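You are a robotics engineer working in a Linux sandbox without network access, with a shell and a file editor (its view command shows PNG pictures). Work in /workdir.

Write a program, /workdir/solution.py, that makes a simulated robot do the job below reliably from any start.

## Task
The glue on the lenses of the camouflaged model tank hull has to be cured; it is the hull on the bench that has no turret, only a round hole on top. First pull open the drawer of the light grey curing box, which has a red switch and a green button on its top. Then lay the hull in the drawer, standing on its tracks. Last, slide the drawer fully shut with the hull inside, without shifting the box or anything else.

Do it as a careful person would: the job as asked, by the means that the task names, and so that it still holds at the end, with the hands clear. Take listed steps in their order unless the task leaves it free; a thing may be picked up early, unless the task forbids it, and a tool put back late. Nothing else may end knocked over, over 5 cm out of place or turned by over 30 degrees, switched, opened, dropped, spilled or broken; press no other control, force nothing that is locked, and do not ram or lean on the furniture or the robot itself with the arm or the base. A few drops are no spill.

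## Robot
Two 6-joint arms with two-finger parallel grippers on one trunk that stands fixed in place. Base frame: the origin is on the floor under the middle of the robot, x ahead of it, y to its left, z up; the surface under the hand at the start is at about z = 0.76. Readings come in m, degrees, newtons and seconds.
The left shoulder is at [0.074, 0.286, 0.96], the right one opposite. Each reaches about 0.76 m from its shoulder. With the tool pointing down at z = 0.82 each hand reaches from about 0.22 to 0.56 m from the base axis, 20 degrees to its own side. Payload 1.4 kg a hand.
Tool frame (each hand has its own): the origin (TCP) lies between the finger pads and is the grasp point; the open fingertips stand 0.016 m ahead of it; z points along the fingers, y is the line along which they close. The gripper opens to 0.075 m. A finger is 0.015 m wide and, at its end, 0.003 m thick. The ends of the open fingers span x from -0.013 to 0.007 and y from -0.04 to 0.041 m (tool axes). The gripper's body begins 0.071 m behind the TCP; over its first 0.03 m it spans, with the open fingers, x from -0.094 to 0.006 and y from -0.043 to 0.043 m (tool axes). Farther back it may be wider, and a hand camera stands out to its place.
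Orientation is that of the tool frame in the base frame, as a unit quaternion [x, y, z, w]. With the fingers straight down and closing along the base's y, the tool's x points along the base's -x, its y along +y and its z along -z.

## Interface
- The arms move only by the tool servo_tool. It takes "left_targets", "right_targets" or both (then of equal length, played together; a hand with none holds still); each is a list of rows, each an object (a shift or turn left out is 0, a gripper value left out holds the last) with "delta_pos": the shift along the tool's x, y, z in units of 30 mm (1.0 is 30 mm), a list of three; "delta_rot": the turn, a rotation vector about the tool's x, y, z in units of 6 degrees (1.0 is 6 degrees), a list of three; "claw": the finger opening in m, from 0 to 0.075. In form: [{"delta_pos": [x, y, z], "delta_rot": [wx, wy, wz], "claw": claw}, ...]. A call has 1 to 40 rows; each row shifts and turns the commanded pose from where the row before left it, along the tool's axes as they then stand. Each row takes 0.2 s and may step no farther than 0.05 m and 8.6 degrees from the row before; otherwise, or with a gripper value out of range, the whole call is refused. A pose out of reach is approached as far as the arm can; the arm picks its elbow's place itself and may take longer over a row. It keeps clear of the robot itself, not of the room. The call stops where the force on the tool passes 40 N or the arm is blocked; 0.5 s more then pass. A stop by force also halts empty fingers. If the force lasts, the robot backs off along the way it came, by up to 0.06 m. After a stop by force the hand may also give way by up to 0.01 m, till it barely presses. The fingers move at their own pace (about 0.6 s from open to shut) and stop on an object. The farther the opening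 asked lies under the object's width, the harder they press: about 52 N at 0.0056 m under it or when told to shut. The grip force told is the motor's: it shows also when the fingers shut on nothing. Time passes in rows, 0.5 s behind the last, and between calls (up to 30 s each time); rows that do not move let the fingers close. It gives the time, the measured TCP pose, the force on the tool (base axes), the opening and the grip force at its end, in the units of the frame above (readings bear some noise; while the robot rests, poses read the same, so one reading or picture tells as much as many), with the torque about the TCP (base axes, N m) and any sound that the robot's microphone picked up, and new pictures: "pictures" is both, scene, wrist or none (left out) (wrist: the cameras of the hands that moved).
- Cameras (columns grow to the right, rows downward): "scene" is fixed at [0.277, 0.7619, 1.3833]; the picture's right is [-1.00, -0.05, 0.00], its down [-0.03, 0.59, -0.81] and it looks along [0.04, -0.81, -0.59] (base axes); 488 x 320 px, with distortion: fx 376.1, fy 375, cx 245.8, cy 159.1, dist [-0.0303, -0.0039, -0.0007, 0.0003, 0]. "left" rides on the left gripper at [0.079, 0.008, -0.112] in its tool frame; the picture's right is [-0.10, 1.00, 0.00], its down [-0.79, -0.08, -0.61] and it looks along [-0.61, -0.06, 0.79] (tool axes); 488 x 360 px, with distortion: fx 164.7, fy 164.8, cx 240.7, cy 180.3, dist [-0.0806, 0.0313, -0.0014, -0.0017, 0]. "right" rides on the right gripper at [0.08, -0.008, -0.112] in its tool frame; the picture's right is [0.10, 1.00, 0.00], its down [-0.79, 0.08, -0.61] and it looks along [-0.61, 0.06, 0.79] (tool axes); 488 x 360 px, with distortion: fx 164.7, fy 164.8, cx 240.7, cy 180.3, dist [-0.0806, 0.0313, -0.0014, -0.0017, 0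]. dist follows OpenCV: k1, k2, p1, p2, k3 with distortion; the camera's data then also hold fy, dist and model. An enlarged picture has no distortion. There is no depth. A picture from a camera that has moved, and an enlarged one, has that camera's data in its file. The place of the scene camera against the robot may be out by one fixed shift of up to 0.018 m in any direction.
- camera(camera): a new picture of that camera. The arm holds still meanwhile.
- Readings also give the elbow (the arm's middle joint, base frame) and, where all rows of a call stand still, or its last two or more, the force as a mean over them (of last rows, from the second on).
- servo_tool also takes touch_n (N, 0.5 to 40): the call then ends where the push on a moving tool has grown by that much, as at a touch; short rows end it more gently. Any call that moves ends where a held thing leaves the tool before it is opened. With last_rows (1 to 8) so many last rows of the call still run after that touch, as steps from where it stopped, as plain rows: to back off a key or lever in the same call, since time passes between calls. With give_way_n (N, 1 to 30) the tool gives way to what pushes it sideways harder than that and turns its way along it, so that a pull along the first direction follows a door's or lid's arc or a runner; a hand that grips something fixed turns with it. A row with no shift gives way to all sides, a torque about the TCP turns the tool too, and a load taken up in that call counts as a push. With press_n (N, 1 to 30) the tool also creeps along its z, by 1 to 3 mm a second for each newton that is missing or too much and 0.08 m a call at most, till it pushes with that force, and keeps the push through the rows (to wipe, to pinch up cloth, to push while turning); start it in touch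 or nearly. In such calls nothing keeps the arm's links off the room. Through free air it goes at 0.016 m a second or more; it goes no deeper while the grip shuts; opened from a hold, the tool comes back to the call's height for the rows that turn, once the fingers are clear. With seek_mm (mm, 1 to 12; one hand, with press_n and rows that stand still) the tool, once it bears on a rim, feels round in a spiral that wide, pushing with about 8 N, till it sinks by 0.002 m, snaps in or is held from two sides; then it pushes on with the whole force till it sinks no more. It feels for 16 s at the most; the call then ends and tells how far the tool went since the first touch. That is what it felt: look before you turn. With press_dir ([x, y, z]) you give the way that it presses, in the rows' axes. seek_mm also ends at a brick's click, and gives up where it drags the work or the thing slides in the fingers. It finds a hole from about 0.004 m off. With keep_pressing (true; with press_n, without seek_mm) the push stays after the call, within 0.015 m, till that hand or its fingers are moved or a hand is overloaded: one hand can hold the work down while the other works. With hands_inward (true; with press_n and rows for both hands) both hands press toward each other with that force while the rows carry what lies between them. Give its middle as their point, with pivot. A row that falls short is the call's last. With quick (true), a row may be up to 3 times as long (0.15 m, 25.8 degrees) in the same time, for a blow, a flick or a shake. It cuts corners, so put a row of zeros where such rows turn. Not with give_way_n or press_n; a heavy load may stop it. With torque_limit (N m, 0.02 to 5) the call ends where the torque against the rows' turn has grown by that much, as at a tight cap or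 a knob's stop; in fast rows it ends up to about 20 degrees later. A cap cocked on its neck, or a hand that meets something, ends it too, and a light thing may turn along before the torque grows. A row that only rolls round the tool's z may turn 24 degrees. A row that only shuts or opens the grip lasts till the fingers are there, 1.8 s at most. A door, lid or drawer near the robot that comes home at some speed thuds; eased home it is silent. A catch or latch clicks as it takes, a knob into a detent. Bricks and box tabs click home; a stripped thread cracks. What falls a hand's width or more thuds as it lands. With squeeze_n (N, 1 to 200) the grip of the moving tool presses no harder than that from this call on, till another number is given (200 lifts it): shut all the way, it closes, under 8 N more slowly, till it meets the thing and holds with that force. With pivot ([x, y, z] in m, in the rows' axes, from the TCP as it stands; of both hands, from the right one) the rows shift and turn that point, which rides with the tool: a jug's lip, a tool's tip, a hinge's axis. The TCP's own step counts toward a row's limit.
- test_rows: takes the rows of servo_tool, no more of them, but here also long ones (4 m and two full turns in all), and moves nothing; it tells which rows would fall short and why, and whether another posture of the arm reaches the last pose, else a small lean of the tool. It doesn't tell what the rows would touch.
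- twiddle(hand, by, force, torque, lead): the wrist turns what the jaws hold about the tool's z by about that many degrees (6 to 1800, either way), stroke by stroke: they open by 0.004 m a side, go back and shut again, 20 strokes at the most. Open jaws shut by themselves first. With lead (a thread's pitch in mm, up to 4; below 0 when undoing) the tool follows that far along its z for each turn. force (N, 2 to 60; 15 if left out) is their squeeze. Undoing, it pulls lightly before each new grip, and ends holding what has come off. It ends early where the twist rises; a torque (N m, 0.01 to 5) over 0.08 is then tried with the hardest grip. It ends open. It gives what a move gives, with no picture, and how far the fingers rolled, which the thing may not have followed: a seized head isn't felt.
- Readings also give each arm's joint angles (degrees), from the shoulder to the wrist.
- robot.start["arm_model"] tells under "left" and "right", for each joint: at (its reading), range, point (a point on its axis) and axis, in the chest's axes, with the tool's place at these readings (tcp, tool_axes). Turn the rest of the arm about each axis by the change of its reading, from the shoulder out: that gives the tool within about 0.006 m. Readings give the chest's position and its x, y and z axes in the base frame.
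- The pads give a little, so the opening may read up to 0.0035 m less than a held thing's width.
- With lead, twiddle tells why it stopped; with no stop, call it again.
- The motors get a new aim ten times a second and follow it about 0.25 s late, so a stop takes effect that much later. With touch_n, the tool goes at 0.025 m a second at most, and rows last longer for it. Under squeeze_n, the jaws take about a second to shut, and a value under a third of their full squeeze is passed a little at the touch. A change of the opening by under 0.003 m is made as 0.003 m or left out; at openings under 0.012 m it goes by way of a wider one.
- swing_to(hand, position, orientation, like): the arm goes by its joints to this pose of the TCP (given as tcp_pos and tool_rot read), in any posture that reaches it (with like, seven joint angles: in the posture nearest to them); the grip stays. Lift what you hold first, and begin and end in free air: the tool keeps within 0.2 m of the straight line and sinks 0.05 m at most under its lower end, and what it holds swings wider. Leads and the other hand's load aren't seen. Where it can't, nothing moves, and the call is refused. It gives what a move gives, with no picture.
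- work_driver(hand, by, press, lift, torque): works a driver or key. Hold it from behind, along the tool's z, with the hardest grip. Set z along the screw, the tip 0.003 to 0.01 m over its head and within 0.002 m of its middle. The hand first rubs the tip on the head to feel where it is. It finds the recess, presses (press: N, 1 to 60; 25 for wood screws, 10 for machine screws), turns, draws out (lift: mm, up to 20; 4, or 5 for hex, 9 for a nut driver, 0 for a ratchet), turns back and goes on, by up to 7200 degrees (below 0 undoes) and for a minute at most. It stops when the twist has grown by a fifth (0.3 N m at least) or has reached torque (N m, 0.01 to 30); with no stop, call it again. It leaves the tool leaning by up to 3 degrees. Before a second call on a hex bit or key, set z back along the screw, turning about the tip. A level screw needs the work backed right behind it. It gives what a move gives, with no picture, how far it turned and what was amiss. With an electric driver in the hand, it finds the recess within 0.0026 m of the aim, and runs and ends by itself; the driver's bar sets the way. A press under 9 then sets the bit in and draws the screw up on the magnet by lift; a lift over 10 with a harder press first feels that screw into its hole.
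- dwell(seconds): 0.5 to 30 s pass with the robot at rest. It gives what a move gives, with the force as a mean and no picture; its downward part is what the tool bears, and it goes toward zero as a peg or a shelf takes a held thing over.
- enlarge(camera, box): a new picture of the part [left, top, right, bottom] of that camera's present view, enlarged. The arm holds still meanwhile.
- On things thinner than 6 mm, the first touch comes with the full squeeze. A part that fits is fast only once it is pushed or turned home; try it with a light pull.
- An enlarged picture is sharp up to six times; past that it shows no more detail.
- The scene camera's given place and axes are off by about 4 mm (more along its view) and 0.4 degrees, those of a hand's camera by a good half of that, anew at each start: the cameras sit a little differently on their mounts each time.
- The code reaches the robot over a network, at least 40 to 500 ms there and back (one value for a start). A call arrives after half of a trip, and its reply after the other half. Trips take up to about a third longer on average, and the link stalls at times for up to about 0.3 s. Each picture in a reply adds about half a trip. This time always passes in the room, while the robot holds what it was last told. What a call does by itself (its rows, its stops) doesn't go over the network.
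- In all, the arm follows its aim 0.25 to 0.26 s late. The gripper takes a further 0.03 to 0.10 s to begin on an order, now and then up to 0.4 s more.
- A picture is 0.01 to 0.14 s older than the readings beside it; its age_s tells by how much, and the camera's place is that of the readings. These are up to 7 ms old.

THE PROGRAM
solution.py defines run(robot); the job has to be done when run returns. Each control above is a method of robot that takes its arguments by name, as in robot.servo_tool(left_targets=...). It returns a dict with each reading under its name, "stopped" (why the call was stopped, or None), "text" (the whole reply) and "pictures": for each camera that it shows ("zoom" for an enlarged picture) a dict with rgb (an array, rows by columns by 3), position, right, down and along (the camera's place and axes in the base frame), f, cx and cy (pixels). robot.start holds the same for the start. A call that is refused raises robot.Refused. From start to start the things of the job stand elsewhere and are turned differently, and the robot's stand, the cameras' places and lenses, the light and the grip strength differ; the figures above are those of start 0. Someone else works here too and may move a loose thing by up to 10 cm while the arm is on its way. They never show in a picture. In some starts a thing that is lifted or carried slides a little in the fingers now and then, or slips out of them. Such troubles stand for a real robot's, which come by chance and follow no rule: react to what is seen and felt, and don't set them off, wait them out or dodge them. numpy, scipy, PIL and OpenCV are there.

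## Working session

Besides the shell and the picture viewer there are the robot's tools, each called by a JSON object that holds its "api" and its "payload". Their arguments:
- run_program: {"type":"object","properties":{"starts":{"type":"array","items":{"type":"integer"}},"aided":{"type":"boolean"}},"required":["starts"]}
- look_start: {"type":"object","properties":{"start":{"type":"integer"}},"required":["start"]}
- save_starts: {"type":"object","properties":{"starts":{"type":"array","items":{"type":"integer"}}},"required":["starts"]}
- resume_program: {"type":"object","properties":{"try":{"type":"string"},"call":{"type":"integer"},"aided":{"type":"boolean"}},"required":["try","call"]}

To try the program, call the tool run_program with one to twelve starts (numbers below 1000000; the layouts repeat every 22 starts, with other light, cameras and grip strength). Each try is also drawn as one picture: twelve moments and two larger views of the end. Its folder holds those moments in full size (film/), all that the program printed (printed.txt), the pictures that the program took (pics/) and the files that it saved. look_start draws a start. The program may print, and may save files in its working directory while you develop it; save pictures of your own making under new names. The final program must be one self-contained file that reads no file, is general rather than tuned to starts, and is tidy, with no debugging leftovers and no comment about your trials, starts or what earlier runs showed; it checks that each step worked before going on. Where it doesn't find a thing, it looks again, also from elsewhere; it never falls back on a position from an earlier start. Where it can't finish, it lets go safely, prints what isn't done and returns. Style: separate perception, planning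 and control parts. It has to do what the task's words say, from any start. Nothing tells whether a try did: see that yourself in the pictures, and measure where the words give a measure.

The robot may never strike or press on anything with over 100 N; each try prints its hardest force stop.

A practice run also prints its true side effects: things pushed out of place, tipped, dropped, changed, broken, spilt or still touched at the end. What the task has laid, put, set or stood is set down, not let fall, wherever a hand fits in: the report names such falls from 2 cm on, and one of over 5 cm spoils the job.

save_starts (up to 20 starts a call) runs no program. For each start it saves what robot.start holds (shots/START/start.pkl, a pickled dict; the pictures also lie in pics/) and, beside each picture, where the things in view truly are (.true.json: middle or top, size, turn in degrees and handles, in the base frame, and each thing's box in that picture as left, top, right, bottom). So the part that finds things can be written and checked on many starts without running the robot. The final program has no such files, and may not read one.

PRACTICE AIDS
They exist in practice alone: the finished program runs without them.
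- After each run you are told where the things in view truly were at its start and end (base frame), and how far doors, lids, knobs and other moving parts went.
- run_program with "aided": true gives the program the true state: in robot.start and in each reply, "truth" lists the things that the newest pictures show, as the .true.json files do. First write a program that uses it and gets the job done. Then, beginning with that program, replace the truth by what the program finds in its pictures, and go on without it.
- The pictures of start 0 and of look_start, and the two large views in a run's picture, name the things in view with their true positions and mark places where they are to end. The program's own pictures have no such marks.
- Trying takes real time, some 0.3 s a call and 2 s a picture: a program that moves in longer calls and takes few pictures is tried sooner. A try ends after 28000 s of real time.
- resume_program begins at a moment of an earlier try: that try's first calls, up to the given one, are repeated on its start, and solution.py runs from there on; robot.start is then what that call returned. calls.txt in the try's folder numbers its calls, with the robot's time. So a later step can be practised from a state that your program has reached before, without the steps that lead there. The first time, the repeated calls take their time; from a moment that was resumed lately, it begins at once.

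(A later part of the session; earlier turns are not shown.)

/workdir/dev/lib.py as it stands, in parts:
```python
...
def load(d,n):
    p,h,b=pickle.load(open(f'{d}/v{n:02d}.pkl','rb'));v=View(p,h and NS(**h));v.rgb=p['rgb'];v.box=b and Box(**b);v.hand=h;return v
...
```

{"api": "run_program", "payload": {"starts": [110,112,113,114,115,116]}}

```text
start 110: the program ran to its end; ended at 186 s after 103 calls; force stops 0; side effects: none; picture: runs/011_start110/film.png
truly, at the start (base frame, m): curing box drawer middle [0.599, -0.23, 0.782], slid to 0.0 (shut 0.0, open 0.15); model tank hull middle [0.418, 0.301, 0.771], turned 103.0 degrees; black tweezers middle [0.327, 0.078, 0.764], turned 82.0 degrees; black tweezers leaf middle [0.322, 0.07, 0.764], turned to -0.0 degrees (shut 0.0, open 2.0); model road wheel middle [0.33, -0.016, 0.762], turned 22.0 degrees; model road wheel middle [0.316, -0.018, 0.762], turned 50.0 degrees; taped glue stand middle [0.427, 0.161, 0.779], turned -97.0 degrees; holographic foil sheet middle [0.445, 0.059, 0.76], its own corners [[0.382, 0.085, 0.76], [0.399, 0.008, 0.765], [0.508, 0.032, 0.76], [0.491, 0.11, 0.76]], 100% lying open; small parts tin middle [0.48, 0.134, 0.769], turned -90.0 degrees; used foil sheet middle [0.46, -0.012, 0.76], its own corners [[0.409, 0.007, 0.76], [0.423, -0.051, 0.76], [0.51, -0.031, 0.76], [0.497, 0.028, 0.76]], 100% lying open; curing box start button middle [0.595, -0.29, 0.867], slid to -0.0 (shut 0.0, open 0.004); curing box power switch middle [0.595, -0.165, 0.866], turned to 8.0 degrees (shut 8.0, open -8.0); foil snippet middle [0.515, 0.188, 0.76], its own corners [[0.505, 0.192, 0.76], [0.507, 0.18, 0.76], [0.525, 0.184, 0.76], [0.523, 0.196, 0.76]],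 100% lying open; curing box cord middle [0.467, -0.424, 0.775]; foil snippet middle [0.516, 0.208, 0.76], its own corners [[0.508, 0.217, 0.76], [0.506, 0.201, 0.76], [0.524, 0.199, 0.76], [0.526, 0.215, 0.76]], 100% lying open; foil offcut middle [0.558, 0.201, 0.76], its own corners [[0.53, 0.241, 0.76], [0.539, 0.157, 0.76], [0.583, 0.161, 0.76], [0.585, 0.247, 0.76]], 100% lying open
truly, at the end (base frame, m): curing box drawer middle [0.599, -0.23, 0.782], slid to 0.0 (shut 0.0, open 0.15); model tank hull middle [0.619, -0.225, 0.783], turned 179.0 degrees; curing box cord middle [0.467, -0.424, 0.775]; glue needle middle [0.429, 0.159, 0.795], turned -90.0 degrees; curing box start button middle [0.595, -0.29, 0.867], slid to -0.0 (shut 0.0, open 0.004); taped glue stand middle [0.427, 0.161, 0.779], turned -97.0 degrees; outlet box switch middle [0.35, -0.595, 0.801], turned to -8.0 degrees (shut 8.0, open -8.0); curing box plug middle [0.435, -0.595, 0.812], turned 180.0 degrees; nearly empty bag of model parts middle [0.425, 0.554, 0.765]; model road wheel middle [0.476, 0.172, 0.762], turned -69.0 degrees; foil snippet middle [0.516, 0.208, 0.76], its own corners [[0.508, 0.217, 0.76], [0.506, 0.201, 0.76], [0.524, 0.199, 0.76], [0.526, 0.215, 0.76]], 100% lying open; fume fan cord middle [0.565, -0.457, 0.779]; foil snippet middle [0.515, 0.188, 0.76], its own corners [[0.505, 0.192, 0.76], [0.507, 0.18, 0.76], [0.525, 0.184, 0.76], [0.523, 0.196, 0.76]], 100% lying open; model stowage box middle [0.484, 0.14, 0.766], turned 5.0 degrees; small parts tin middle [0.48, 0.134, 0.769], turned -90.0 degrees; model road wheel middle [0.496, 0.142, 0.766], turned 87.0 degrees
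truly, parts that move: curing box drawer slides from 0 (shut) to 150 (open) mm: 0 at the start, 0 to 141.8 on the way, 0 at the end; black tweezers leaf turns from 0 (shut) to 2 (open) degrees: -0 at the start, -0 to -0 on the way, -0 at the end; curing box start button slides from 0 (shut) to 4 (open) mm: -0 at the start, -0 to -0 on the way, -0 at the end; curing box power switch turns from 8 (shut) to -8 (open) degrees: 8 at the start, 8 to 8 on the way, 8 at the end; fume fan switch turns from 8 (shut) to -8 (open) degrees: 8 at the start, 8 to 8 on the way, 8 at the end; fan rotor turns from 0 (shut) to 360 (open) degrees: 0 at the start, 0 to 0 on the way, 0 at the end; outlet box switch turns from 8 (shut) to -8 (open) degrees: -8 at the start, -8 to -8 on the way, -8 at the end
Done: the hull stands in the shut drawer.

start 112: the program ran to its end; ended at 183 s after 114 calls; force stops 0; side effects: none; picture: runs/011_start112/film.png
truly, at the start (base frame, m): curing box drawer middle [0.599, -0.23, 0.782], slid to 0.0 (shut 0.0, open 0.15); model tank hull middle [0.497, 0.327, 0.771], turned -34.0 degrees; black tweezers leaf middle [0.322, 0.07, 0.764], turned to -0.0 degrees (shut 0.0, open 2.0); black tweezers middle [0.327, 0.078, 0.764], turned 82.0 degrees; model road wheel middle [0.33, -0.016, 0.762], turned 22.0 degrees; model road wheel middle [0.316, -0.018, 0.762], turned 50.0 degrees; taped glue stand middle [0.427, 0.161, 0.779], turned -97.0 degrees; holographic foil sheet middle [0.445, 0.059, 0.76], its own corners [[0.382, 0.085, 0.76], [0.399, 0.008, 0.765], [0.508, 0.032, 0.76], [0.491, 0.11, 0.76]], 100% lying open; small parts tin middle [0.48, 0.134, 0.769], turned -90.0 degrees; used foil sheet middle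 [0.46, -0.012, 0.76], its own corners [[0.409, 0.007, 0.76], [0.423, -0.051, 0.76], [0.51, -0.031, 0.76], [0.497, 0.028, 0.76]], 100% lying open; foil snippet middle [0.515, 0.188, 0.76], its own corners [[0.505, 0.192, 0.76], [0.507, 0.18, 0.76], [0.525, 0.184, 0.76], [0.523, 0.196, 0.76]], 100% lying open; curing box plug middle [0.435, -0.595, 0.812], turned 180.0 degrees; foil offcut middle [0.558, 0.201, 0.76], its own corners [[0.53, 0.241, 0.76], [0.539, 0.157, 0.76], [0.583, 0.161, 0.76], [0.585, 0.247, 0.76]], 100% lying open; curing box cord middle [0.467, -0.424, 0.775]; fume fan plug middle [0.54, -0.595, 0.812], turned 180.0 degrees; magnifying glass middle [0.66, 0.175, 0.769], turned -78.0 degrees
truly, at the end (base frame, m): curing box drawer middle [0.599, -0.23, 0.782], slid to 0.0 (shut 0.0, open 0.15); model tank hull middle [0.622, -0.225, 0.783], turned -179.0 degrees; curing box cord middle [0.467, -0.424, 0.775]; curing box start button middle [0.595, -0.29, 0.867], slid to -0.0 (shut 0.0, open 0.004); taped glue stand middle [0.427, 0.161, 0.779], turned -97.0 degrees; outlet box switch middle [0.35, -0.595, 0.801], turned to -8.0 degrees (shut 8.0, open -8.0); curing box plug middle [0.435, -0.595, 0.812], turned 180.0 degrees; nearly empty bag of model parts middle [0.425, 0.554, 0.765]; foil snippet middle [0.516, 0.208, 0.76], its own corners [[0.508, 0.217, 0.76], [0.506, 0.201, 0.76], [0.524, 0.199, 0.76], [0.526, 0.215, 0.76]], 100% lying open; fume fan cord middle [0.565, -0.457, 0.779]; small parts tin middle [0.48, 0.134, 0.769], turned -90.0 degrees; curing box power switch middle [0.595, -0.165, 0.866], turned to 8.0 degrees (shut 8.0, open -8.0); foil offcut middle [0.558, 0.201, 0.76], its own corners [[0.53, 0.241, 0.76], [0.539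, 0.157, 0.76], [0.583, 0.161, 0.76], [0.585, 0.247, 0.76]], 100% lying open; fume fan plug middle [0.54, -0.595, 0.812], turned 180.0 degrees; curing box middle [0.65, -0.23, 0.812], turned -90.0 degrees; show case hood middle [0.42, 0.67, 0.794], turned -93.0 degrees
truly, parts that move: curing box drawer slides from 0 (shut) to 150 (open) mm: 0 at the start, 0 to 142.8 on the way, 0 at the end; black tweezers leaf turns from 0 (shut) to 2 (open) degrees: -0 at the start, -0 to -0 on the way, -0 at the end; curing box power switch turns from 8 (shut) to -8 (open) degrees: 8 at the start, 8 to 8 on the way, 8 at the end; curing box start button slides from 0 (shut) to 4 (open) mm: -0 at the start, -0 to -0 on the way, -0 at the end; fume fan switch turns from 8 (shut) to -8 (open) degrees: 8 at the start, 8 to 8 on the way, 8 at the end; fan rotor turns from 0 (shut) to 360 (open) degrees: 0 at the start, 0 to 0 on the way, 0 at the end; top bench pedestal drawer slides from 0 (shut) to 455 (open) mm: 0 at the start, 0 to 0 on the way, 0 at the end; outlet box switch turns from 8 (shut) to -8 (open) degrees: -8 at the start, -8 to -8 on the way, -8 at the end
Done: the hull stands in the shut drawer.

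start 113: the program ran to its end; ended at 164 s after 106 calls; force stops 0; side effects: none; picture: runs/011_start113/film.png
truly, at the start (base frame, m): curing box drawer middle [0.549, -0.18, 0.782], slid to 0.0 (shut 0.0, open 0.15); model tank hull middle [0.463, 0.355, 0.771], turned 2.0 degrees; taped glue stand middle [0.377, 0.211, 0.779], turned -97.0 degrees; holographic foil sheet middle [0.395, 0.109, 0.76], its own corners [[0.332, 0.135, 0.76], [0.349, 0.058, 0.765], [0.458, 0.082, 0.76], [0.441, 0.16, 0.76]], 100% lying open; small parts tin middle [0.43, 0.184, 0.769], turned -90.0 degrees; rolled tape scrap middle [0.412, 0.216, 0.762], turned 7.0 degrees; black tweezers middle [0.277, 0.128, 0.764], turned 82.0 degrees; black tweezers leaf middle [0.272, 0.12, 0.764], turned to -0.0 degrees (shut 0.0, open 2.0); used foil sheet middle [0.41, 0.038, 0.76], its own corners [[0.359, 0.057, 0.76], [0.373, -0.001, 0.76], [0.46, 0.019, 0.76], [0.447, 0.078, 0.76]], 100% lying open; model road wheel middle [0.28, 0.034, 0.762], turned 22.0 degrees; foil snippet middle [0.466, 0.258, 0.76], its own corners [[0.458, 0.267, 0.76], [0.456, 0.251, 0.76], [0.474, 0.249, 0.76], [0.476, 0.265, 0.76]], 100% lying open; model road wheel middle [0.266, 0.032, 0.762], turned 50.0 degrees; foil offcut middle [0.508, 0.251, 0.76], its own corners [[0.48, 0.291, 0.76], [0.489, 0.207, 0.76], [0.533, 0.211, 0.76], [0.535, 0.297, 0.76]], 100% lying open; curing box start button middle [0.545, -0.24, 0.867], slid to -0.0 (shut 0.0, open 0.004); curing box power switch middle [0.545, -0.115, 0.866], turned to 8.0 degrees (shut 8.0, open -8.0); curing box cord middle [0.417, -0.374, 0.775]
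truly, at the end (base frame, m): curing box drawer middle [0.549, -0.18, 0.782], slid to 0.0 (shut 0.0, open 0.15); model tank hull middle [0.564, -0.181, 0.783], turned -180.0 degrees; curing box cord middle [0.417, -0.374, 0.775]; taped glue stand middle [0.377, 0.211, 0.779], turned -97.0 degrees; curing box plug middle [0.385, -0.545, 0.812], turned 180.0 degrees; model stowage box middle [0.455, 0.28, 0.761], turned 20.0 degrees; outlet box switch middle [0.3, -0.545, 0.801], turned to -8.0 degrees (shut 8.0, open -8.0); foil snippet middle [0.466, 0.258, 0.76], its own corners [[0.458, 0.267, 0.76], [0.456, 0.251, 0.76], [0.474, 0.249, 0.76], [0.476, 0.265, 0.76]], 100% lying open; fume fan cord middle [0.515, -0.407, 0.779]; small parts tin middle [0.43, 0.184, 0.769], turned -90.0 degrees; foil offcut middle [0.508, 0.251, 0.76], its own corners [[0.48, 0.291, 0.76], [0.489, 0.207, 0.76], [0.533, 0.211, 0.76], [0.535, 0.297, 0.76]], 100% lying open; fume fan plug middle [0.49, -0.545, 0.812], turned 180.0 degrees; black tweezers middle [0.277, 0.128, 0.764], turned 82.0 degrees; black tweezers leaf middle [0.272, 0.12, 0.764], turned to -0.0 degrees (shut 0.0, open 2.0); holographic foil sheet middle [0.395, 0.109, 0.76], its own corners [[0.332, 0.135, 0.76], [0.349, 0.058, 0.765], [0.458, 0.082, 0.76], [0.441, 0.16, 0.76]], 100% lying open; curing box power switch middle [0.545, -0.115, 0.866], turned to 8.0 degrees (shut 8.0, open -8.0)
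truly, parts that move: curing box drawer slides from 0 (shut) to 150 (open) mm: 0 at the start, 0 to 138.5 on the way, 0 at the end; black tweezers leaf turns from 0 (shut) to 2 (open) degrees: -0 at the start, -0 to -0 on the way, -0 at the end; curing box start button slides from 0 (shut) to 4 (open) mm: -0 at the start, -0 to -0 on the way, -0 at the end; curing box power switch turns from 8 (shut) to -8 (open) degrees: 8 at the start, 8 to 8 on the way, 8 at the end; outlet box switch turns from 8 (shut) to -8 (open) degrees: -8 at the start, -8 to -8 on the way, -8 at the end; fume fan switch turns from 8 (shut) to -8 (open) degrees: 8 at the start, 8 to 8 on the way, 8 at the end; fan rotor turns from 0 (shut) to 360 (open) degrees: 0 at the start, 0 to 0 on the way, 0 at the end
Done: the hull stands in the shut drawer.

start 114: the program ran to its end; ended at 165 s after 103 calls; force stops 0; side effects: hull is still touched; picture: runs/011_start114/film.png
truly, at the start (base frame, m): curing box drawer middle [0.649, -0.28, 0.782], slid to 0.0 (shut 0.0, open 0.15); model tank hull middle [0.405, 0.294, 0.771], turned 174.0 degrees; black tweezers leaf middle [0.372, 0.02, 0.764], turned to -0.0 degrees (shut 0.0, open 2.0); black tweezers middle [0.377, 0.028, 0.764], turned 82.0 degrees; model road wheel middle [0.366, -0.068, 0.762], turned 50.0 degrees; model road wheel middle [0.38, -0.066, 0.762], turned 22.0 degrees; curing box cord middle [0.517, -0.474, 0.775]; curing box start button middle [0.645, -0.34, 0.867], slid to -0.0 (shut 0.0, open 0.004); curing box power switch middle [0.645, -0.215, 0.866], turned to 8.0 degrees (shut 8.0, open -8.0); taped glue stand middle [0.477, 0.111, 0.779], turned -97.0 degrees; holographic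 foil sheet middle [0.495, 0.009, 0.76], its own corners [[0.432, 0.035, 0.76], [0.449, -0.042, 0.765], [0.558, -0.018, 0.76], [0.541, 0.06, 0.76]], 100% lying open; small parts tin middle [0.53, 0.084, 0.769], turned -90.0 degrees; used foil sheet middle [0.51, -0.062, 0.76], its own corners [[0.459, -0.043, 0.76], [0.473, -0.101, 0.76], [0.56, -0.081, 0.76], [0.547, -0.022, 0.76]], 100% lying open; curing box middle [0.7, -0.28, 0.812], turned -90.0 degrees; fume fan cord middle [0.615, -0.507, 0.779]; foil snippet middle [0.565, 0.138, 0.76], its own corners [[0.555, 0.142, 0.76], [0.557, 0.13, 0.76], [0.575, 0.134, 0.76], [0.573, 0.146, 0.76]], 100% lying open
truly, at the end (base frame, m): curing box drawer middle [0.51, -0.28, 0.782], slid to 0.1394 (shut 0.0, open 0.15); model tank hull middle [0.346, 0.351, 0.949], turned -58.0 degrees; drawer top [0.542, -0.28, 0.769], turned -90.0 degrees; nearly empty bag of model parts middle [0.475, 0.504, 0.765]; curing box cord middle [0.517, -0.474, 0.775]; curing box start button middle [0.645, -0.34, 0.867], slid to -0.0 (shut 0.0, open 0.004); taped glue stand middle [0.477, 0.111, 0.779], turned -97.0 degrees; show case hood middle [0.47, 0.62, 0.794], turned -93.0 degrees; curing box power switch middle [0.645, -0.215, 0.866], turned to 8.0 degrees (shut 8.0, open -8.0); outlet box switch middle [0.4, -0.645, 0.801], turned to -8.0 degrees (shut 8.0, open -8.0); model road wheel middle [0.366, -0.068, 0.762], turned 50.0 degrees; model road wheel middle [0.38, -0.066, 0.762], turned 22.0 degrees; foil snippet middle [0.566, 0.158, 0.76], its own corners [[0.558, 0.167, 0.76], [0.556, 0.151, 0.76], [0.574, 0.149, 0.76], [0.576, 0.165, 0.76]], 100% lying open; show case middle [0.47, 0.62, 0.766], turned -93.0 degrees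; dusting brush middle [0.612, 0.495, 0.765], turned -86.0 degrees; curing box plug middle [0.485, -0.645, 0.812], turned 180.0 degrees
truly, parts that move: curing box drawer slides from 0 (shut) to 150 (open) mm: 0 at the start, 0 to 139.4 on the way, 139.4 at the end; black tweezers leaf turns from 0 (shut) to 2 (open) degrees: -0 at the start, -0 to -0 on the way, -0 at the end; curing box start button slides from 0 (shut) to 4 (open) mm: -0 at the start, -0 to -0 on the way, -0 at the end; curing box power switch turns from 8 (shut) to -8 (open) degrees: 8 at the start, 8 to 8 on the way, 8 at the end; fume fan switch turns from 8 (shut) to -8 (open) degrees: 8 at the start, 8 to 8 on the way, 8 at the end; fan rotor turns from 0 (shut) to 360 (open) degrees: 0 at the start, 0 to 0 on the way, 0 at the end; top bench pedestal drawer slides from 0 (shut) to 455 (open) mm: 0 at the start, 0 to 0 on the way, 0 at the end; outlet box switch turns from 8 (shut) to -8 (open) degrees: -8 at the start, -8 to -8 on the way, -8 at the end
Moving the hull: the left hand stopped: stopped in row 5 (left hand): the held thing left the tool; the commanded pose is now the measured one.
Not done: lay the hull in it, shut the drawer (the hull was not found upright and within reach).

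start 115: the program ran to its end; ended at 188 s after 101 calls; force stops 0; side effects: none; picture: runs/011_start115/film.png
truly, at the start (base frame, m): curing box drawer middle [0.549, -0.23, 0.782], slid to 0.0 (shut 0.0, open 0.15); model tank hull middle [0.29, 0.328, 0.772], turned -157.0 degrees; black tweezers leaf middle [0.272, 0.07, 0.764], turned to -0.0 degrees (shut 0.0, open 2.0); black tweezers middle [0.277, 0.078, 0.764], turned 82.0 degrees; model road wheel middle [0.266, -0.018, 0.762], turned 50.0 degrees; outlet box switch middle [0.3, -0.595, 0.801], turned to -8.0 degrees (shut 8.0, open -8.0); holographic foil sheet middle [0.395, 0.059, 0.76], its own corners [[0.332, 0.085, 0.76], [0.349, 0.008, 0.765], [0.458, 0.032, 0.76], [0.441, 0.11, 0.76]], 100% lying open; taped glue stand middle [0.377, 0.161, 0.779], turned -97.0 degrees; used foil sheet middle [0.41, -0.012, 0.76], its own corners [[0.359, 0.007, 0.76], [0.373, -0.051, 0.76], [0.46, -0.031, 0.76], [0.447, 0.028, 0.76]], 100% lying open; curing box plug middle [0.385, -0.595, 0.812], turned 180.0 degrees; small parts tin middle [0.43, 0.134, 0.769], turned -90.0 degrees; foil snippet middle [0.465, 0.188, 0.76], its own corners [[0.455, 0.192, 0.76], [0.457, 0.18, 0.76], [0.475, 0.184, 0.76], [0.473, 0.196, 0.76]], 100% lying open; curing box cord middle [0.417, -0.424, 0.775]; foil snippet middle [0.466, 0.208, 0.76], its own corners [[0.458, 0.217, 0.76], [0.456, 0.201, 0.76], [0.474, 0.199, 0.76], [0.476, 0.215, 0.76]], 100% lying open; fume fan plug middle [0.49, -0.595, 0.812], turned 180.0 degrees; foil offcut middle [0.508, 0.201, 0.76], its own corners [[0.48, 0.241, 0.76], [0.489, 0.157, 0.76], [0.533, 0.161, 0.76], [0.535, 0.247, 0.76]], 100% lying open
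truly, at the end (base frame, m): curing box drawer middle [0.549, -0.23, 0.782], slid to 0.0 (shut 0.0, open 0.15); model tank hull middle [0.568, -0.234, 0.783], turned -178.0 degrees; curing box cord middle [0.417, -0.424, 0.775]; curing box start button middle [0.545, -0.29, 0.867], slid to -0.0 (shut 0.0, open 0.004); taped glue stand middle [0.377, 0.161, 0.779], turned -97.0 degrees; fume fan cord middle [0.515, -0.457, 0.779]; foil snippet middle [0.466, 0.208, 0.76], its own corners [[0.458, 0.217, 0.76], [0.456, 0.201, 0.76], [0.474, 0.199, 0.76], [0.476, 0.215, 0.76]], 100% lying open; curing box power switch middle [0.545, -0.165, 0.866], turned to 8.0 degrees (shut 8.0, open -8.0); curing box plug middle [0.385, -0.595, 0.812], turned 180.0 degrees; nearly empty bag of model parts middle [0.375, 0.554, 0.765]; foil snippet middle [0.465, 0.188, 0.76], its own corners [[0.455, 0.192, 0.76], [0.457, 0.18, 0.76], [0.475, 0.184, 0.76], [0.473, 0.196, 0.76]], 100% lying open; outlet box switch middle [0.3, -0.595, 0.801], turned to -8.0 degrees (shut 8.0, open -8.0); foil offcut middle [0.508, 0.201, 0.76], its own corners [[0.48, 0.241, 0.76], [0.489, 0.157, 0.76], [0.533, 0.161, 0.76], [0.535, 0.247, 0.76]], 100% lying open; model road wheel middle [0.446, 0.142, 0.766], turned 87.0 degrees; small parts tin middle [0.43, 0.134, 0.769], turned -90.0 degrees; curing box middle [0.6, -0.23, 0.812], turned -90.0 degrees
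truly, parts that move: curing box drawer slides from 0 (shut) to 150 (open) mm: 0 at the start, 0 to 139.1 on the way, 0 at the end; black tweezers leaf turns from 0 (shut) to 2 (open) degrees: -0 at the start, -0 to -0 on the way, -0 at the end; outlet box switch turns from 8 (shut) to -8 (open) degrees: -8 at the start, -8 to -8 on the way, -8 at the end; curing box start button slides from 0 (shut) to 4 (open) mm: -0 at the start, -0 to -0 on the way, -0 at the end; curing box power switch turns from 8 (shut) to -8 (open) degrees: 8 at the start, 8 to 8 on the way, 8 at the end; fume fan switch turns from 8 (shut) to -8 (open) degrees: 8 at the start, 8 to 8 on the way, 8 at the end; fan rotor turns from 0 (shut) to 360 (open) degrees: 0 at the start, 0 to 0 on the way, 0 at the end
Done: the hull stands in the shut drawer.

start 116: the program ran to its end; ended at 159 s after 108 calls; force stops 0; side effects: none; picture: runs/011_start116/film.png
truly, at the start (base frame, m): curing box drawer middle [0.599, -0.23, 0.782], slid to 0.0 (shut 0.0, open 0.15); model tank hull middle [0.554, 0.311, 0.771], turned -10.0 degrees; outlet box switch middle [0.35, -0.595, 0.801], turned to -8.0 degrees (shut 8.0, open -8.0); curing box plug middle [0.435, -0.595, 0.812], turned 180.0 degrees; black tweezers leaf middle [0.322, 0.07, 0.764], turned to -0.0 degrees (shut 0.0, open 2.0); black tweezers middle [0.327, 0.078, 0.764], turned 82.0 degrees; clear backing film middle [0.388, 0.004, 0.76], its own corners [[0.371, 0.026, 0.76], [0.384, -0.023, 0.76], [0.405, -0.017, 0.76], [0.392, 0.031, 0.76]], 100% lying open; holographic foil sheet middle [0.445, 0.059, 0.76], its own corners [[0.382, 0.085, 0.76], [0.399, 0.008, 0.765], [0.508, 0.032, 0.76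], [0.491, 0.11, 0.76]], 100% lying open; taped glue stand middle [0.427, 0.161, 0.779], turned -97.0 degrees; fume fan plug middle [0.54, -0.595, 0.812], turned 180.0 degrees; curing box cord middle [0.467, -0.424, 0.775]; used foil sheet middle [0.46, -0.012, 0.76], its own corners [[0.409, 0.007, 0.76], [0.423, -0.051, 0.76], [0.51, -0.031, 0.76], [0.497, 0.028, 0.76]], 100% lying open; small parts tin middle [0.48, 0.134, 0.769], turned -90.0 degrees; fume fan cord middle [0.565, -0.457, 0.779]; foil snippet middle [0.515, 0.188, 0.76], its own corners [[0.505, 0.192, 0.76], [0.507, 0.18, 0.76], [0.525, 0.184, 0.76], [0.523, 0.196, 0.76]], 100% lying open; foil snippet middle [0.516, 0.208, 0.76], its own corners [[0.508, 0.217, 0.76], [0.506, 0.201, 0.76], [0.524, 0.199, 0.76], [0.526, 0.215, 0.76]], 100% lying open
truly, at the end (base frame, m): curing box drawer middle [0.599, -0.23, 0.782], slid to 0.0 (shut 0.0, open 0.15); model tank hull middle [0.615, -0.232, 0.783], turned -180.0 degrees; curing box cord middle [0.467, -0.424, 0.775]; curing box start button middle [0.595, -0.29, 0.867], slid to -0.0 (shut 0.0, open 0.004); taped glue stand middle [0.427, 0.161, 0.779], turned -97.0 degrees; model stowage box middle [0.505, 0.23, 0.761], turned 20.0 degrees; outlet box switch middle [0.35, -0.595, 0.801], turned to -8.0 degrees (shut 8.0, open -8.0); curing box plug middle [0.435, -0.595, 0.812], turned 180.0 degrees; nearly empty bag of model parts middle [0.425, 0.554, 0.765]; foil snippet middle [0.516, 0.208, 0.76], its own corners [[0.508, 0.217, 0.76], [0.506, 0.201, 0.76], [0.524, 0.199, 0.76], [0.526, 0.215, 0.76]], 100% lying open; fume fan cord middle [0.565, -0.457, 0.779]; foil snippet middle [0.515, 0.188, 0.76], its own corners [[0.505, 0.192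, 0.76], [0.507, 0.18, 0.76], [0.525, 0.184, 0.76], [0.523, 0.196, 0.76]], 100% lying open; curing box power switch middle [0.595, -0.165, 0.866], turned to 8.0 degrees (shut 8.0, open -8.0); small parts tin middle [0.48, 0.134, 0.769], turned -90.0 degrees; model road wheel middle [0.496, 0.142, 0.766], turned 87.0 degrees; foil offcut middle [0.558, 0.201, 0.76], its own corners [[0.53, 0.241, 0.76], [0.539, 0.157, 0.76], [0.583, 0.161, 0.76], [0.585, 0.247, 0.76]], 100% lying open
truly, parts that move: curing box drawer slides from 0 (shut) to 150 (open) mm: 0 at the start, 0 to 140.3 on the way, 0 at the end; outlet box switch turns from 8 (shut) to -8 (open) degrees: -8 at the start, -8 to -8 on the way, -8 at the end; black tweezers leaf turns from 0 (shut) to 2 (open) degrees: -0 at the start, -0 to -0 on the way, -0 at the end; curing box power switch turns from 8 (shut) to -8 (open) degrees: 8 at the start, 8 to 8 on the way, 8 at the end; curing box start button slides from 0 (shut) to 4 (open) mm: -0 at the start, -0 to -0 on the way, -0 at the end; fan rotor turns from 0 (shut) to 360 (open) degrees: 0 at the start, 0 to 0 on the way, 0 at the end; fume fan switch turns from 8 (shut) to -8 (open) degrees: 8 at the start, 8 to 8 on the way, 8 at the end
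Done: the hull stands in the shut drawer.
```

```bash
cd /workdir && grep -n "" runs/011_start114/log.txt | sed -n '45,110p' | cut -c1-260
```

```text
45:  71.8 l [488.2 326.8 805.7] err [1.3 0.6 2.7] att [-71.   26.2  -0.1] F [-0.5  1.   1.7] gap 75.1 settle<pick<stage<load_hull  
46:  72.7 l [487.7 326.8 803.3] err [0.8 0.6 0.3] att [-71.2  26.2   0.1] F [-0.5  0.4  1.9] gap 75.1 settle<pick<stage<load_hull  
47:  74.7 l [487.6 325.4 781.7] err [ 0.7 -0.8  8.7] att [-70.7  26.2   0.2] F [-1.   1.6  6.2] gap 75.1 touch_down<pick<stage<load_hull  
48:  75.6 l [487.6 325.6 781.2] err [0.  0.2 4.5] att [-70.7  26.2   0.2] F [-1.4  1.2  8.3] gap 75.1 shift<touch_down<pick<stage  
49:  76.7 l [487.4 325.5 782.7] err [ -0.2  -0.1 -11.7] att [-70.7  26.2   0.2] F [0.  1.6 3.6] gap 75.1 shift<touch_down<pick<stage  
50:    find_hull v12 (array([489.4, 320.8, 781. ]), 108) 2.3/0.88
51:   grip 0.0 -> 49.4 22.3 [485.2 324.5 782. ]
52:  80.8 l [478.8 322.7 833.1] err [ -6.4  -1.8 -18.1] att [-69.7  25.5  -2. ] F [ 0.4  0.2 -3.5] gap 49.4 carry<pick<stage<load_hull  
53:    find_hull v13 (array([481.6, 318. , 833.1]), 108) 2.2/0.86
54:  83.2 l [450.7 309.2 845.4] err [55.7 26.5 -5.8] att [-45.8  25.2  -0.9] F [-2.5  0.3 -1.7] gap 20.5 carry<stage<load_hull<run stopped in row 5 (left hand): the held thing left the tool; the commanded pose is now the measured one ['stopped in row 5 (left h
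55:  86.5 l [455.8 310.8 791.2] err [5.1 1.6 9.7] att [-46.3  26.1   0.2] F [0.  0.8 4.3] gap 0.0 touch_down<let_go<load_hull<run  
56:  87.4 l [455.8 310.7 790.5] err [ 0.  -0.1  4.3] att [-46.4  26.1   0.1] F [-2.1  0.7  9.2] gap 0.0 shift<touch_down<let_go<load_hull  
57:  88.5 l [455.3 310.6 792.3] err [ -0.5  -0.1 -12.2] att [-46.2  26.    0. ] F [ 3.   1.  -1.2] gap 0.0 shift<touch_down<let_go<load_hull  
58:   grip 0.018 -> 9.2 0.1 [459.4 312.  798.2]
59:  96.3 l [449.1 311.2 873.4] err [-10.3  -0.8 -16.6] att [-45.1  23.9  -2.1] F [-4.2 -1.5 -3. ] gap 11.9 shift<rise<release<let_go  
60:  97.4 l [448.1 311.2 889.6] err [-1.   0.  -0.4] att [-45.1  23.8  -2. ] F [ 0.4 -0.6 -2.7] gap 11.9 shift<rise<fly<view_from  
61:  99.7 l [442.2 323.9 915.7] err [ 0.6 -0.2  0.3] att [ 3.6 18.3 -0.8] F [-1.4  0.4 -3.4] gap 11.9 fly<view_from<study_hull<locate_hull  
62:   grip 0.075 -> 12.2 0.0 [442.8 322.8 918.8]
63:    find_hull v15 None 1.1/0.16 1.1/0.14
64: 108.1 l [385.1 320.7 949.2] err [-1.4  0.1  0.2] att [ 3.5 28.  -0.2] F [ 2.7 -0.1  0. ] gap 12.2 fly<view_from<study_hull<locate_hull  
65:    find_hull v17 None 1.0/-
66: 111.8 l [305.4 316.5 967.1] err [-0.6  0.9 -0.5] att [ 3.7 40.3  0.2] F [3.1 2.5 0.5] gap 12.2 fly<view_from<study_hull<locate_hull  
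67:    find_hull v19 None 
68:    find_hull v20 None 
69: 116.2 l [ 315.   300.  1028.6] err [ 1.1 -0.1 -0.1] att [ 0.1 15.5 -0. ] F [-3.1  0.  -3.8] gap 12.2 fly<view_from<views<locate_hull  
70:    find_hull v21 None 0.8/-
71: 119.5 l [ 280.4  173.7 1030.3] err [0.5 0.5 1.6] att [-30.   14.8   0.2] F [2.9 0.1 0.5] gap 12.2 fly<view_from<views<locate_hull  
72:    find_hull v22 None 1.0/- 0.9/-
73: 124.6 l [ 281.   426.2 1027. ] err [ 1.1 -0.7 -1.7] att [29.7 14.6 -0.4] F [-3.6 -3.1 -6.1] gap 12.4 fly<view_from<views<locate_hull  
74:    find_hull v23 None 0.9/-
75: 129.1 l [469.2 301.6 982.2] err [-3.4  1.5 -1.3] att [ 0.2 35.7  0.6] F [-5.7  1.3 -4.4] gap 12.4 fly<view_from<views<locate_hull  
76:    find_hull v24 None 
77: 133.8 l [418.7  98.5 982.6] err [ 1.3  4.7 -0.9] att [-30.1  35.8   0.5] F [-5.1  1.9 -3.4] gap 12.4 fly<view_from<views<locate_hull  
78:    find_hull v25 None 
79: 139.8 l [418.3 497.9 978.8] err [ 0.9 -8.4 -4.7] att [30.3 35.4 -1.3] F [-3.6 -2.7 -2.4] gap 12.4 fly<view_from<views<locate_hull  
80:    find_hull v26 None 
81: 145.1 l [339.9 351.5 978.2] err [ 4.   2.8 -1.8] att [10.2 15.2  0.2] F [-1.3  0.1 -2.1] gap 12.4 fly<rest<make_way_for<view_from  
82: 146.4 r [ 310.5 -302.9 1022.2] err [-3.2 -3.  -6.5] att [-0.4 14.2  0.1] F [ 1.4 -2.  -2. ] gap 75.1 fly<view_from<views<locate_hull  
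83:    find_hull v27 None 
84: 149.0 r [ 282.2 -423.3 1033.3] err [2.4 3.5 4.6] att [-29.6  15.6   0. ] F [-1.6 -0.1 -1.6] gap 75.1 fly<view_from<views<locate_hull  
85:    find_hull v28 None 
86: 151.9 r [ 277.3 -177.1 1027.9] err [-2.5 -4.  -0.8] att [29.9 14.6  0.7] F [-3.7 -3.6 -3.6] gap 75.1 fly<view_from<views<locate_hull  
87:    find_hull v29 None 
88: 154.8 r [ 472.8 -297.3  988.1] err [0.3 2.6 4.6] att [ 0.6 36.3 -0.1] F [-8.1  0.9 -2.4] gap 75.1 fly<view_from<views<locate_hull  
89:    find_hull v30 None 
90: 157.6 r [ 415.3 -503.2  984.5] err [-2.  3.  1.] att [-30.7  36.6   0. ] F [-4.5  3.9 -2.8] gap 75.1 fly<view_from<views<locate_hull  
91:    find_hull v31 None 
92: 161.6 r [421.  -97.4 985.4] err [ 3.7 -3.7  1.9] att [29.8 36.1  0.2] F [1.4 1.4 1.3] gap 75.1 fly<view_from<views<locate_hull  
93:    find_hull v32 None 
94: 164.6 r [ 335.1 -345.1  979.8] err [-0.7  3.4 -0.2] att [-10.   15.   -0.2] F [-3.   2.2 -1.6] gap 75.1 fly<rest<stand_clear<run  
```

View /workdir/runs/011_start114/film.png

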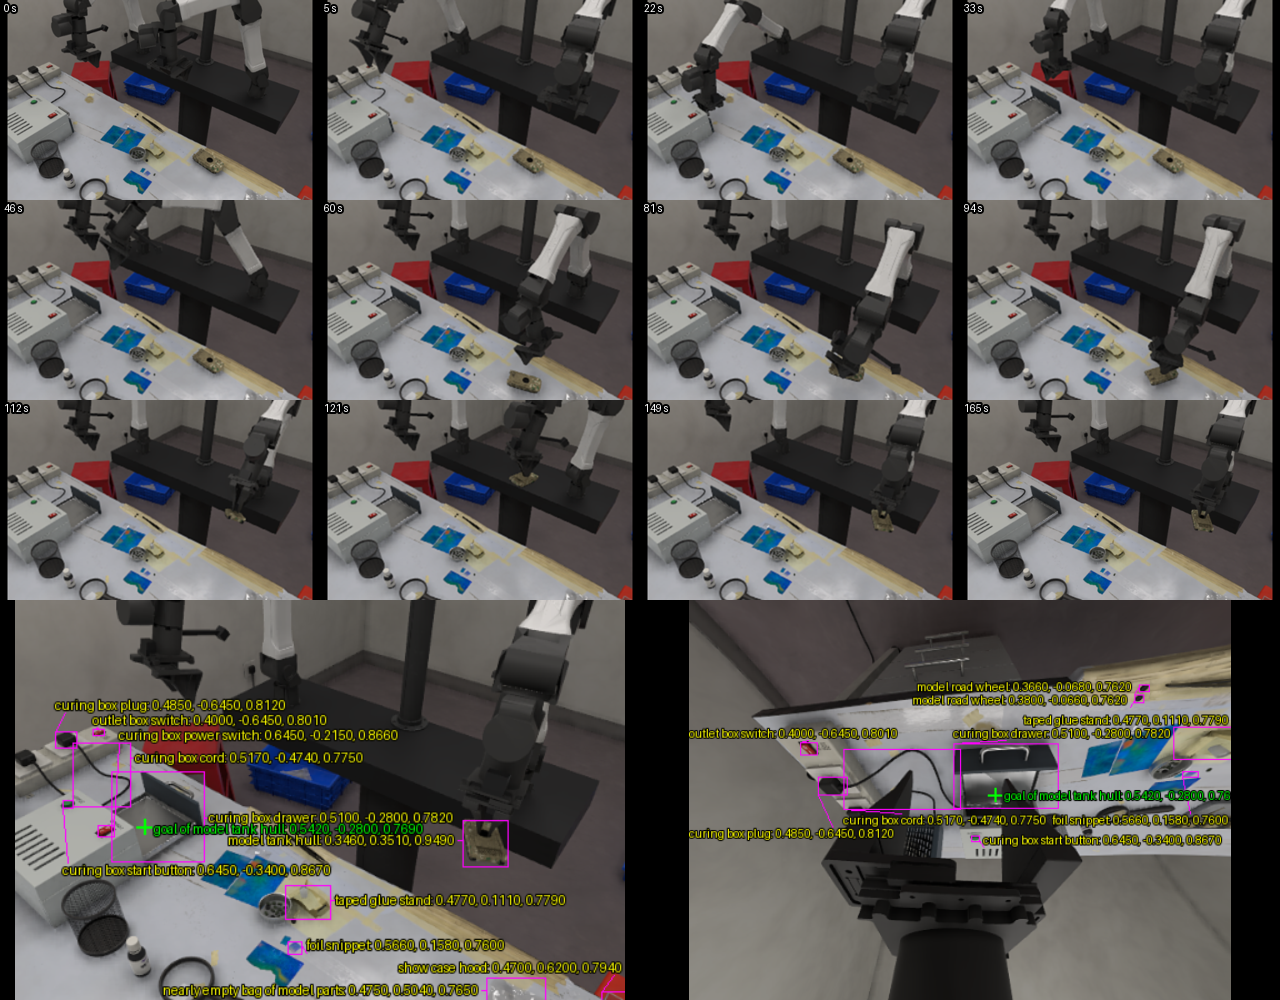

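```bash
cd /workdir && python - <<'E'
import json,glob
seen={}
for f in glob.glob('shots/*/pics/*.true.json')+glob.glob('shots/*/*.true.json'):
    d=json.load(open(f))
    things=d if isinstance(d,list) else d.get('things',d)
    for t in things:
        if '/0/' in f or t['name'] not in seen: seen[t['name']]=(f.split('/')[1],t)
for k,(s,t) in sorted(seen.items()):
    print(s,k,t.get('middle') or t.get('top'),t.get('size'),t.get('turn'))
E
```

```text
0 black tweezers None [0.14, 0.004, 0.009] None
0 black tweezers leaf None None None
9 clear backing film None None None
0 curing box None [0.19, 0.19, 0.105] None
0 curing box cord None None None
0 curing box drawer None None None
3 curing box plug None [0.036, 0.04, 0.043] None
0 curing box power switch None None None
0 curing box start button None None None
3 drawer [0.581, -0.18, 0.769] [0.156, 0.14] None
0 foil offcut None None None
0 foil snippet None None None
0 fume fan cord None None None
3 fume fan plug None [0.036, 0.04, 0.043] None
14 fume fan switch None None None
1 glue needle None [0.004, 0.003, 0.035] None
0 holographic foil sheet None None None
5 model road wheel None [0.009, 0.009, 0.004] None
0 model tank hull None [0.05, 0.104, 0.022] None
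3 outlet box switch None None None
0 small parts tin None [0.056, 0.056, 0.018] None
0 taped glue stand None [0.079, 0.04, 0.038] None
0 used foil sheet None None None
```

```bash
cd /workdir && for s in 110 112 113 115 116; do echo == $s; grep -h "choose_spot\|fit_box\|out of reach\|stopped" runs/011_start$s/log.txt | cut -c1-200; done
```

```text
== 110
    fit_box v2 [ 651.5 -231.3  756.5] head 1.3 travel 0.3 tilt [ 2.2 -3.2] score 166 panel 0.82
    fit_box v3 [ 653.5 -227.   760.5] head 2.1 travel 0.1 tilt [-0.2  0.3] score 123 panel 0.98
    fit_box v4 [ 655.1 -226.8  753.7] head 1.3 travel 146.1 tilt [ 0.5 -0. ] score 131 panel 0.83
    fit_box v6 [ 644.3 -217.4  768.5] head 3.3 travel 143.8 tilt [ 6.3 -1. ] score 83 panel 0.83
    choose_spot [359.8 -81.9 781. ] -5 middle [338.8 -67.9 760. ]
    fit_box v17 [ 655.7 -226.8  759.1] head 2.1 travel 141.3 tilt [-0.5  0.1] score 55 panel 0.75
    fit_box v18 [ 653.8 -225.7  761. ] head 2.4 travel 135.1 tilt [-0.4  0.2] score 106 panel 0.91
    fit_box v20 [ 651.1 -228.6  756.3] head 1.5 travel -0.4 tilt [ 0.7 -0.5] score 188 panel 0.97
== 112
    fit_box v2 [ 658.6 -227.6  760.3] head 0.7 travel -0.5 tilt [ 0.1 -1.3] score 146 panel 0.95
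    fit_box v3 [ 651.5 -226.3  757.7] head 0.6 travel -0.0 tilt [-0.2  0.1] score 128 panel 0.79
    fit_box v4 [ 667.7 -225.4  757.8] head 0.4 travel 150.4 tilt [ 0.5 -0.3] score 108 panel 0.97
    fit_box v7 [ 643.7 -249.1  763.8] head -3.5 travel 145.4 tilt [-0.8  1.4] score 90 panel 0.80
    choose_spot [360.8 -91.8 781. ] -112 middle [346.8 -70.8 760. ]
    fit_box v19 [ 654.1 -221.3  758.6] head 1.6 travel 145.1 tilt [-0. -0.] score 46 panel 0.68
    fit_box v20 [ 650.6 -224.   759.2] head 0.6 travel 141.7 tilt [-0.4  0.3] score 101 panel 0.85
    fit_box v22 [ 659.  -227.5  760.6] head 0.8 travel -0.1 tilt [-0. -0.] score 148 panel 0.97
== 113
    fit_box v4 [ 603.9 -182.2  764.8] head -1.3 travel -0.1 tilt [-0.8  0.9] score 166 panel 0.95
    fit_box v5 [ 599.5 -180.9  762.2] head -1.3 travel 0.2 tilt [ 0.2 -0.2] score 128 panel 0.85
    fit_box v6 [ 609.3 -184.5  764.2] head -1.4 travel 144.8 tilt [-0.5  0.2] score 119 panel 0.97
    fit_box v8 [ 601.3 -190.7  765.9] head -0.8 travel 142.3 tilt [1.7 1.1] score 83 panel 0.88
    choose_spot [310.6 -51.5 781. ] -101 middle [303.6 -23.5 760. ]
    fit_box v19 [ 599.3 -179.5  761.5] head -0.8 travel 144.2 tilt [ 0.4 -0.2] score 60 panel 0.75
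    fit_box v20 [ 598.9 -179.8  762.2] head -0.8 travel 139.2 tilt [ 0.1 -0.1] score 111 panel 0.87
    fit_box v22 [ 603.3 -181.6  765.8] head -1.4 travel -0.0 tilt [-0.2  0.5] score 165 panel 0.97
== 115
    fit_box v2 [ 600.  -232.4  758.5] head 0.2 travel 0.5 tilt [ 0.5 -2.3] score 94 panel 0.88
    fit_box v3 [ 602.4 -235.3  762.7] head 0.3 travel 0.6 tilt [-0.  0.] score 99 panel 0.91
    fit_box v4 [ 614.7 -233.5  756.7] head -0.2 travel 150.7 tilt [ 0.2 -1. ] score 89 panel 0.97
    fit_box v6 [ 597.6 -235.3  755.7] head -1.3 travel 139.1 tilt [-0.5 -1. ] score 80 panel 0.82
    choose_spot [307.5 -91.3 781. ] -104 middle [307.5 -63.3 760. ]
    fit_box v17 [ 606.6 -232.7  756.9] head 1.1 travel 152.9 tilt [ 0.2 -0.1] score 44 panel 0.74
    fit_box v18 [ 606.6 -230.   761.8] head 1.4 travel 141.8 tilt [-0.3  0.3] score 86 panel 1.00
    fit_box v20 [ 599.4 -232.1  759.6] head 0.2 travel 0.2 tilt [-0.   0.9] score 108 panel 0.97
== 116
    fit_box v2 [ 649.5 -228.7  759.4] head 1.0 travel 0.9 tilt [ 2.3 -0.8] score 107 panel 0.81
    fit_box v3 [ 652.4 -230.1  764.5] head 1.7 travel 0.3 tilt [-0.1  0.3] score 110 panel 0.98
    fit_box v4 [ 662.5 -229.   757.3] head 0.4 travel 151.3 tilt [ 0.6 -0.8] score 98 panel 0.97
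    fit_box v6 [ 644.  -230.   760.6] head -0.3 travel 141.5 tilt [ 0.8 -0.9] score 81 panel 0.82
    choose_spot [352.2 -93.7 781. ] -100 middle [345.2 -65.7 760. ]
    fit_box v17 [ 655.7 -226.9  759.2] head 2.6 travel 151.7 tilt [ 0.2 -0.1] score 50 panel 0.74
    fit_box v18 [ 657.5 -220.1  761.8] head 3.5 travel 146.5 tilt [-0.3  0.1] score 73 panel 1.00
    fit_box v20 [ 648.8 -228.7  760.2] head 0.9 travel 0.0 tilt [-0.2  0.4] score 140 panel 0.97
```

```bash
cd /workdir && cat dev/lib.py | head -70; python dev/lib.py 2 011_start115:4,17,18 011_start116:17
```

```text
import pickle,glob,sys
from types import SimpleNamespace as NS
exec(''.join(open(f'/workdir/src/{n}.py').read() for n in('a_head','b_perception','c_planning')))
np.set_printoptions(precision=1,suppress=True,linewidth=160)
def load(d,n):
    p,h,b=pickle.load(open(f'{d}/v{n:02d}.pkl','rb'));v=View(p,h and NS(**h));v.rgb=p['rgb'];v.box=b and Box(**b);v.hand=h;return v
def grid(ims,cols,out='/workdir/dev/v.png'):
    H=max(i.shape[0] for i in ims);W=max(i.shape[1] for i in ims)
    ims=[np.pad(i,((0,H-i.shape[0]),(0,W-i.shape[1]),(0,0))) for i in ims]
    while len(ims)%cols: ims.append(ims[0]*0)
    cv2.imwrite(out,np.vstack([np.hstack(ims[r:r+cols]) for r in range(0,len(ims),cols)]))
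def tag(im,t): im=np.ascontiguousarray(im);cv2.putText(im,t,(4,14),0,.45,(0,255,255));return im
if __name__=='__main__':
    ims=[]
    for a in sys.argv[2:]:
        d,ns=a.split(':')
        for n in ns.split(','): ims.append(tag(load('/workdir/runs/'+d,int(n)).rgb[...,::-1],f'{d} v{n}'))
    grid(ims,int(sys.argv[1]))
```

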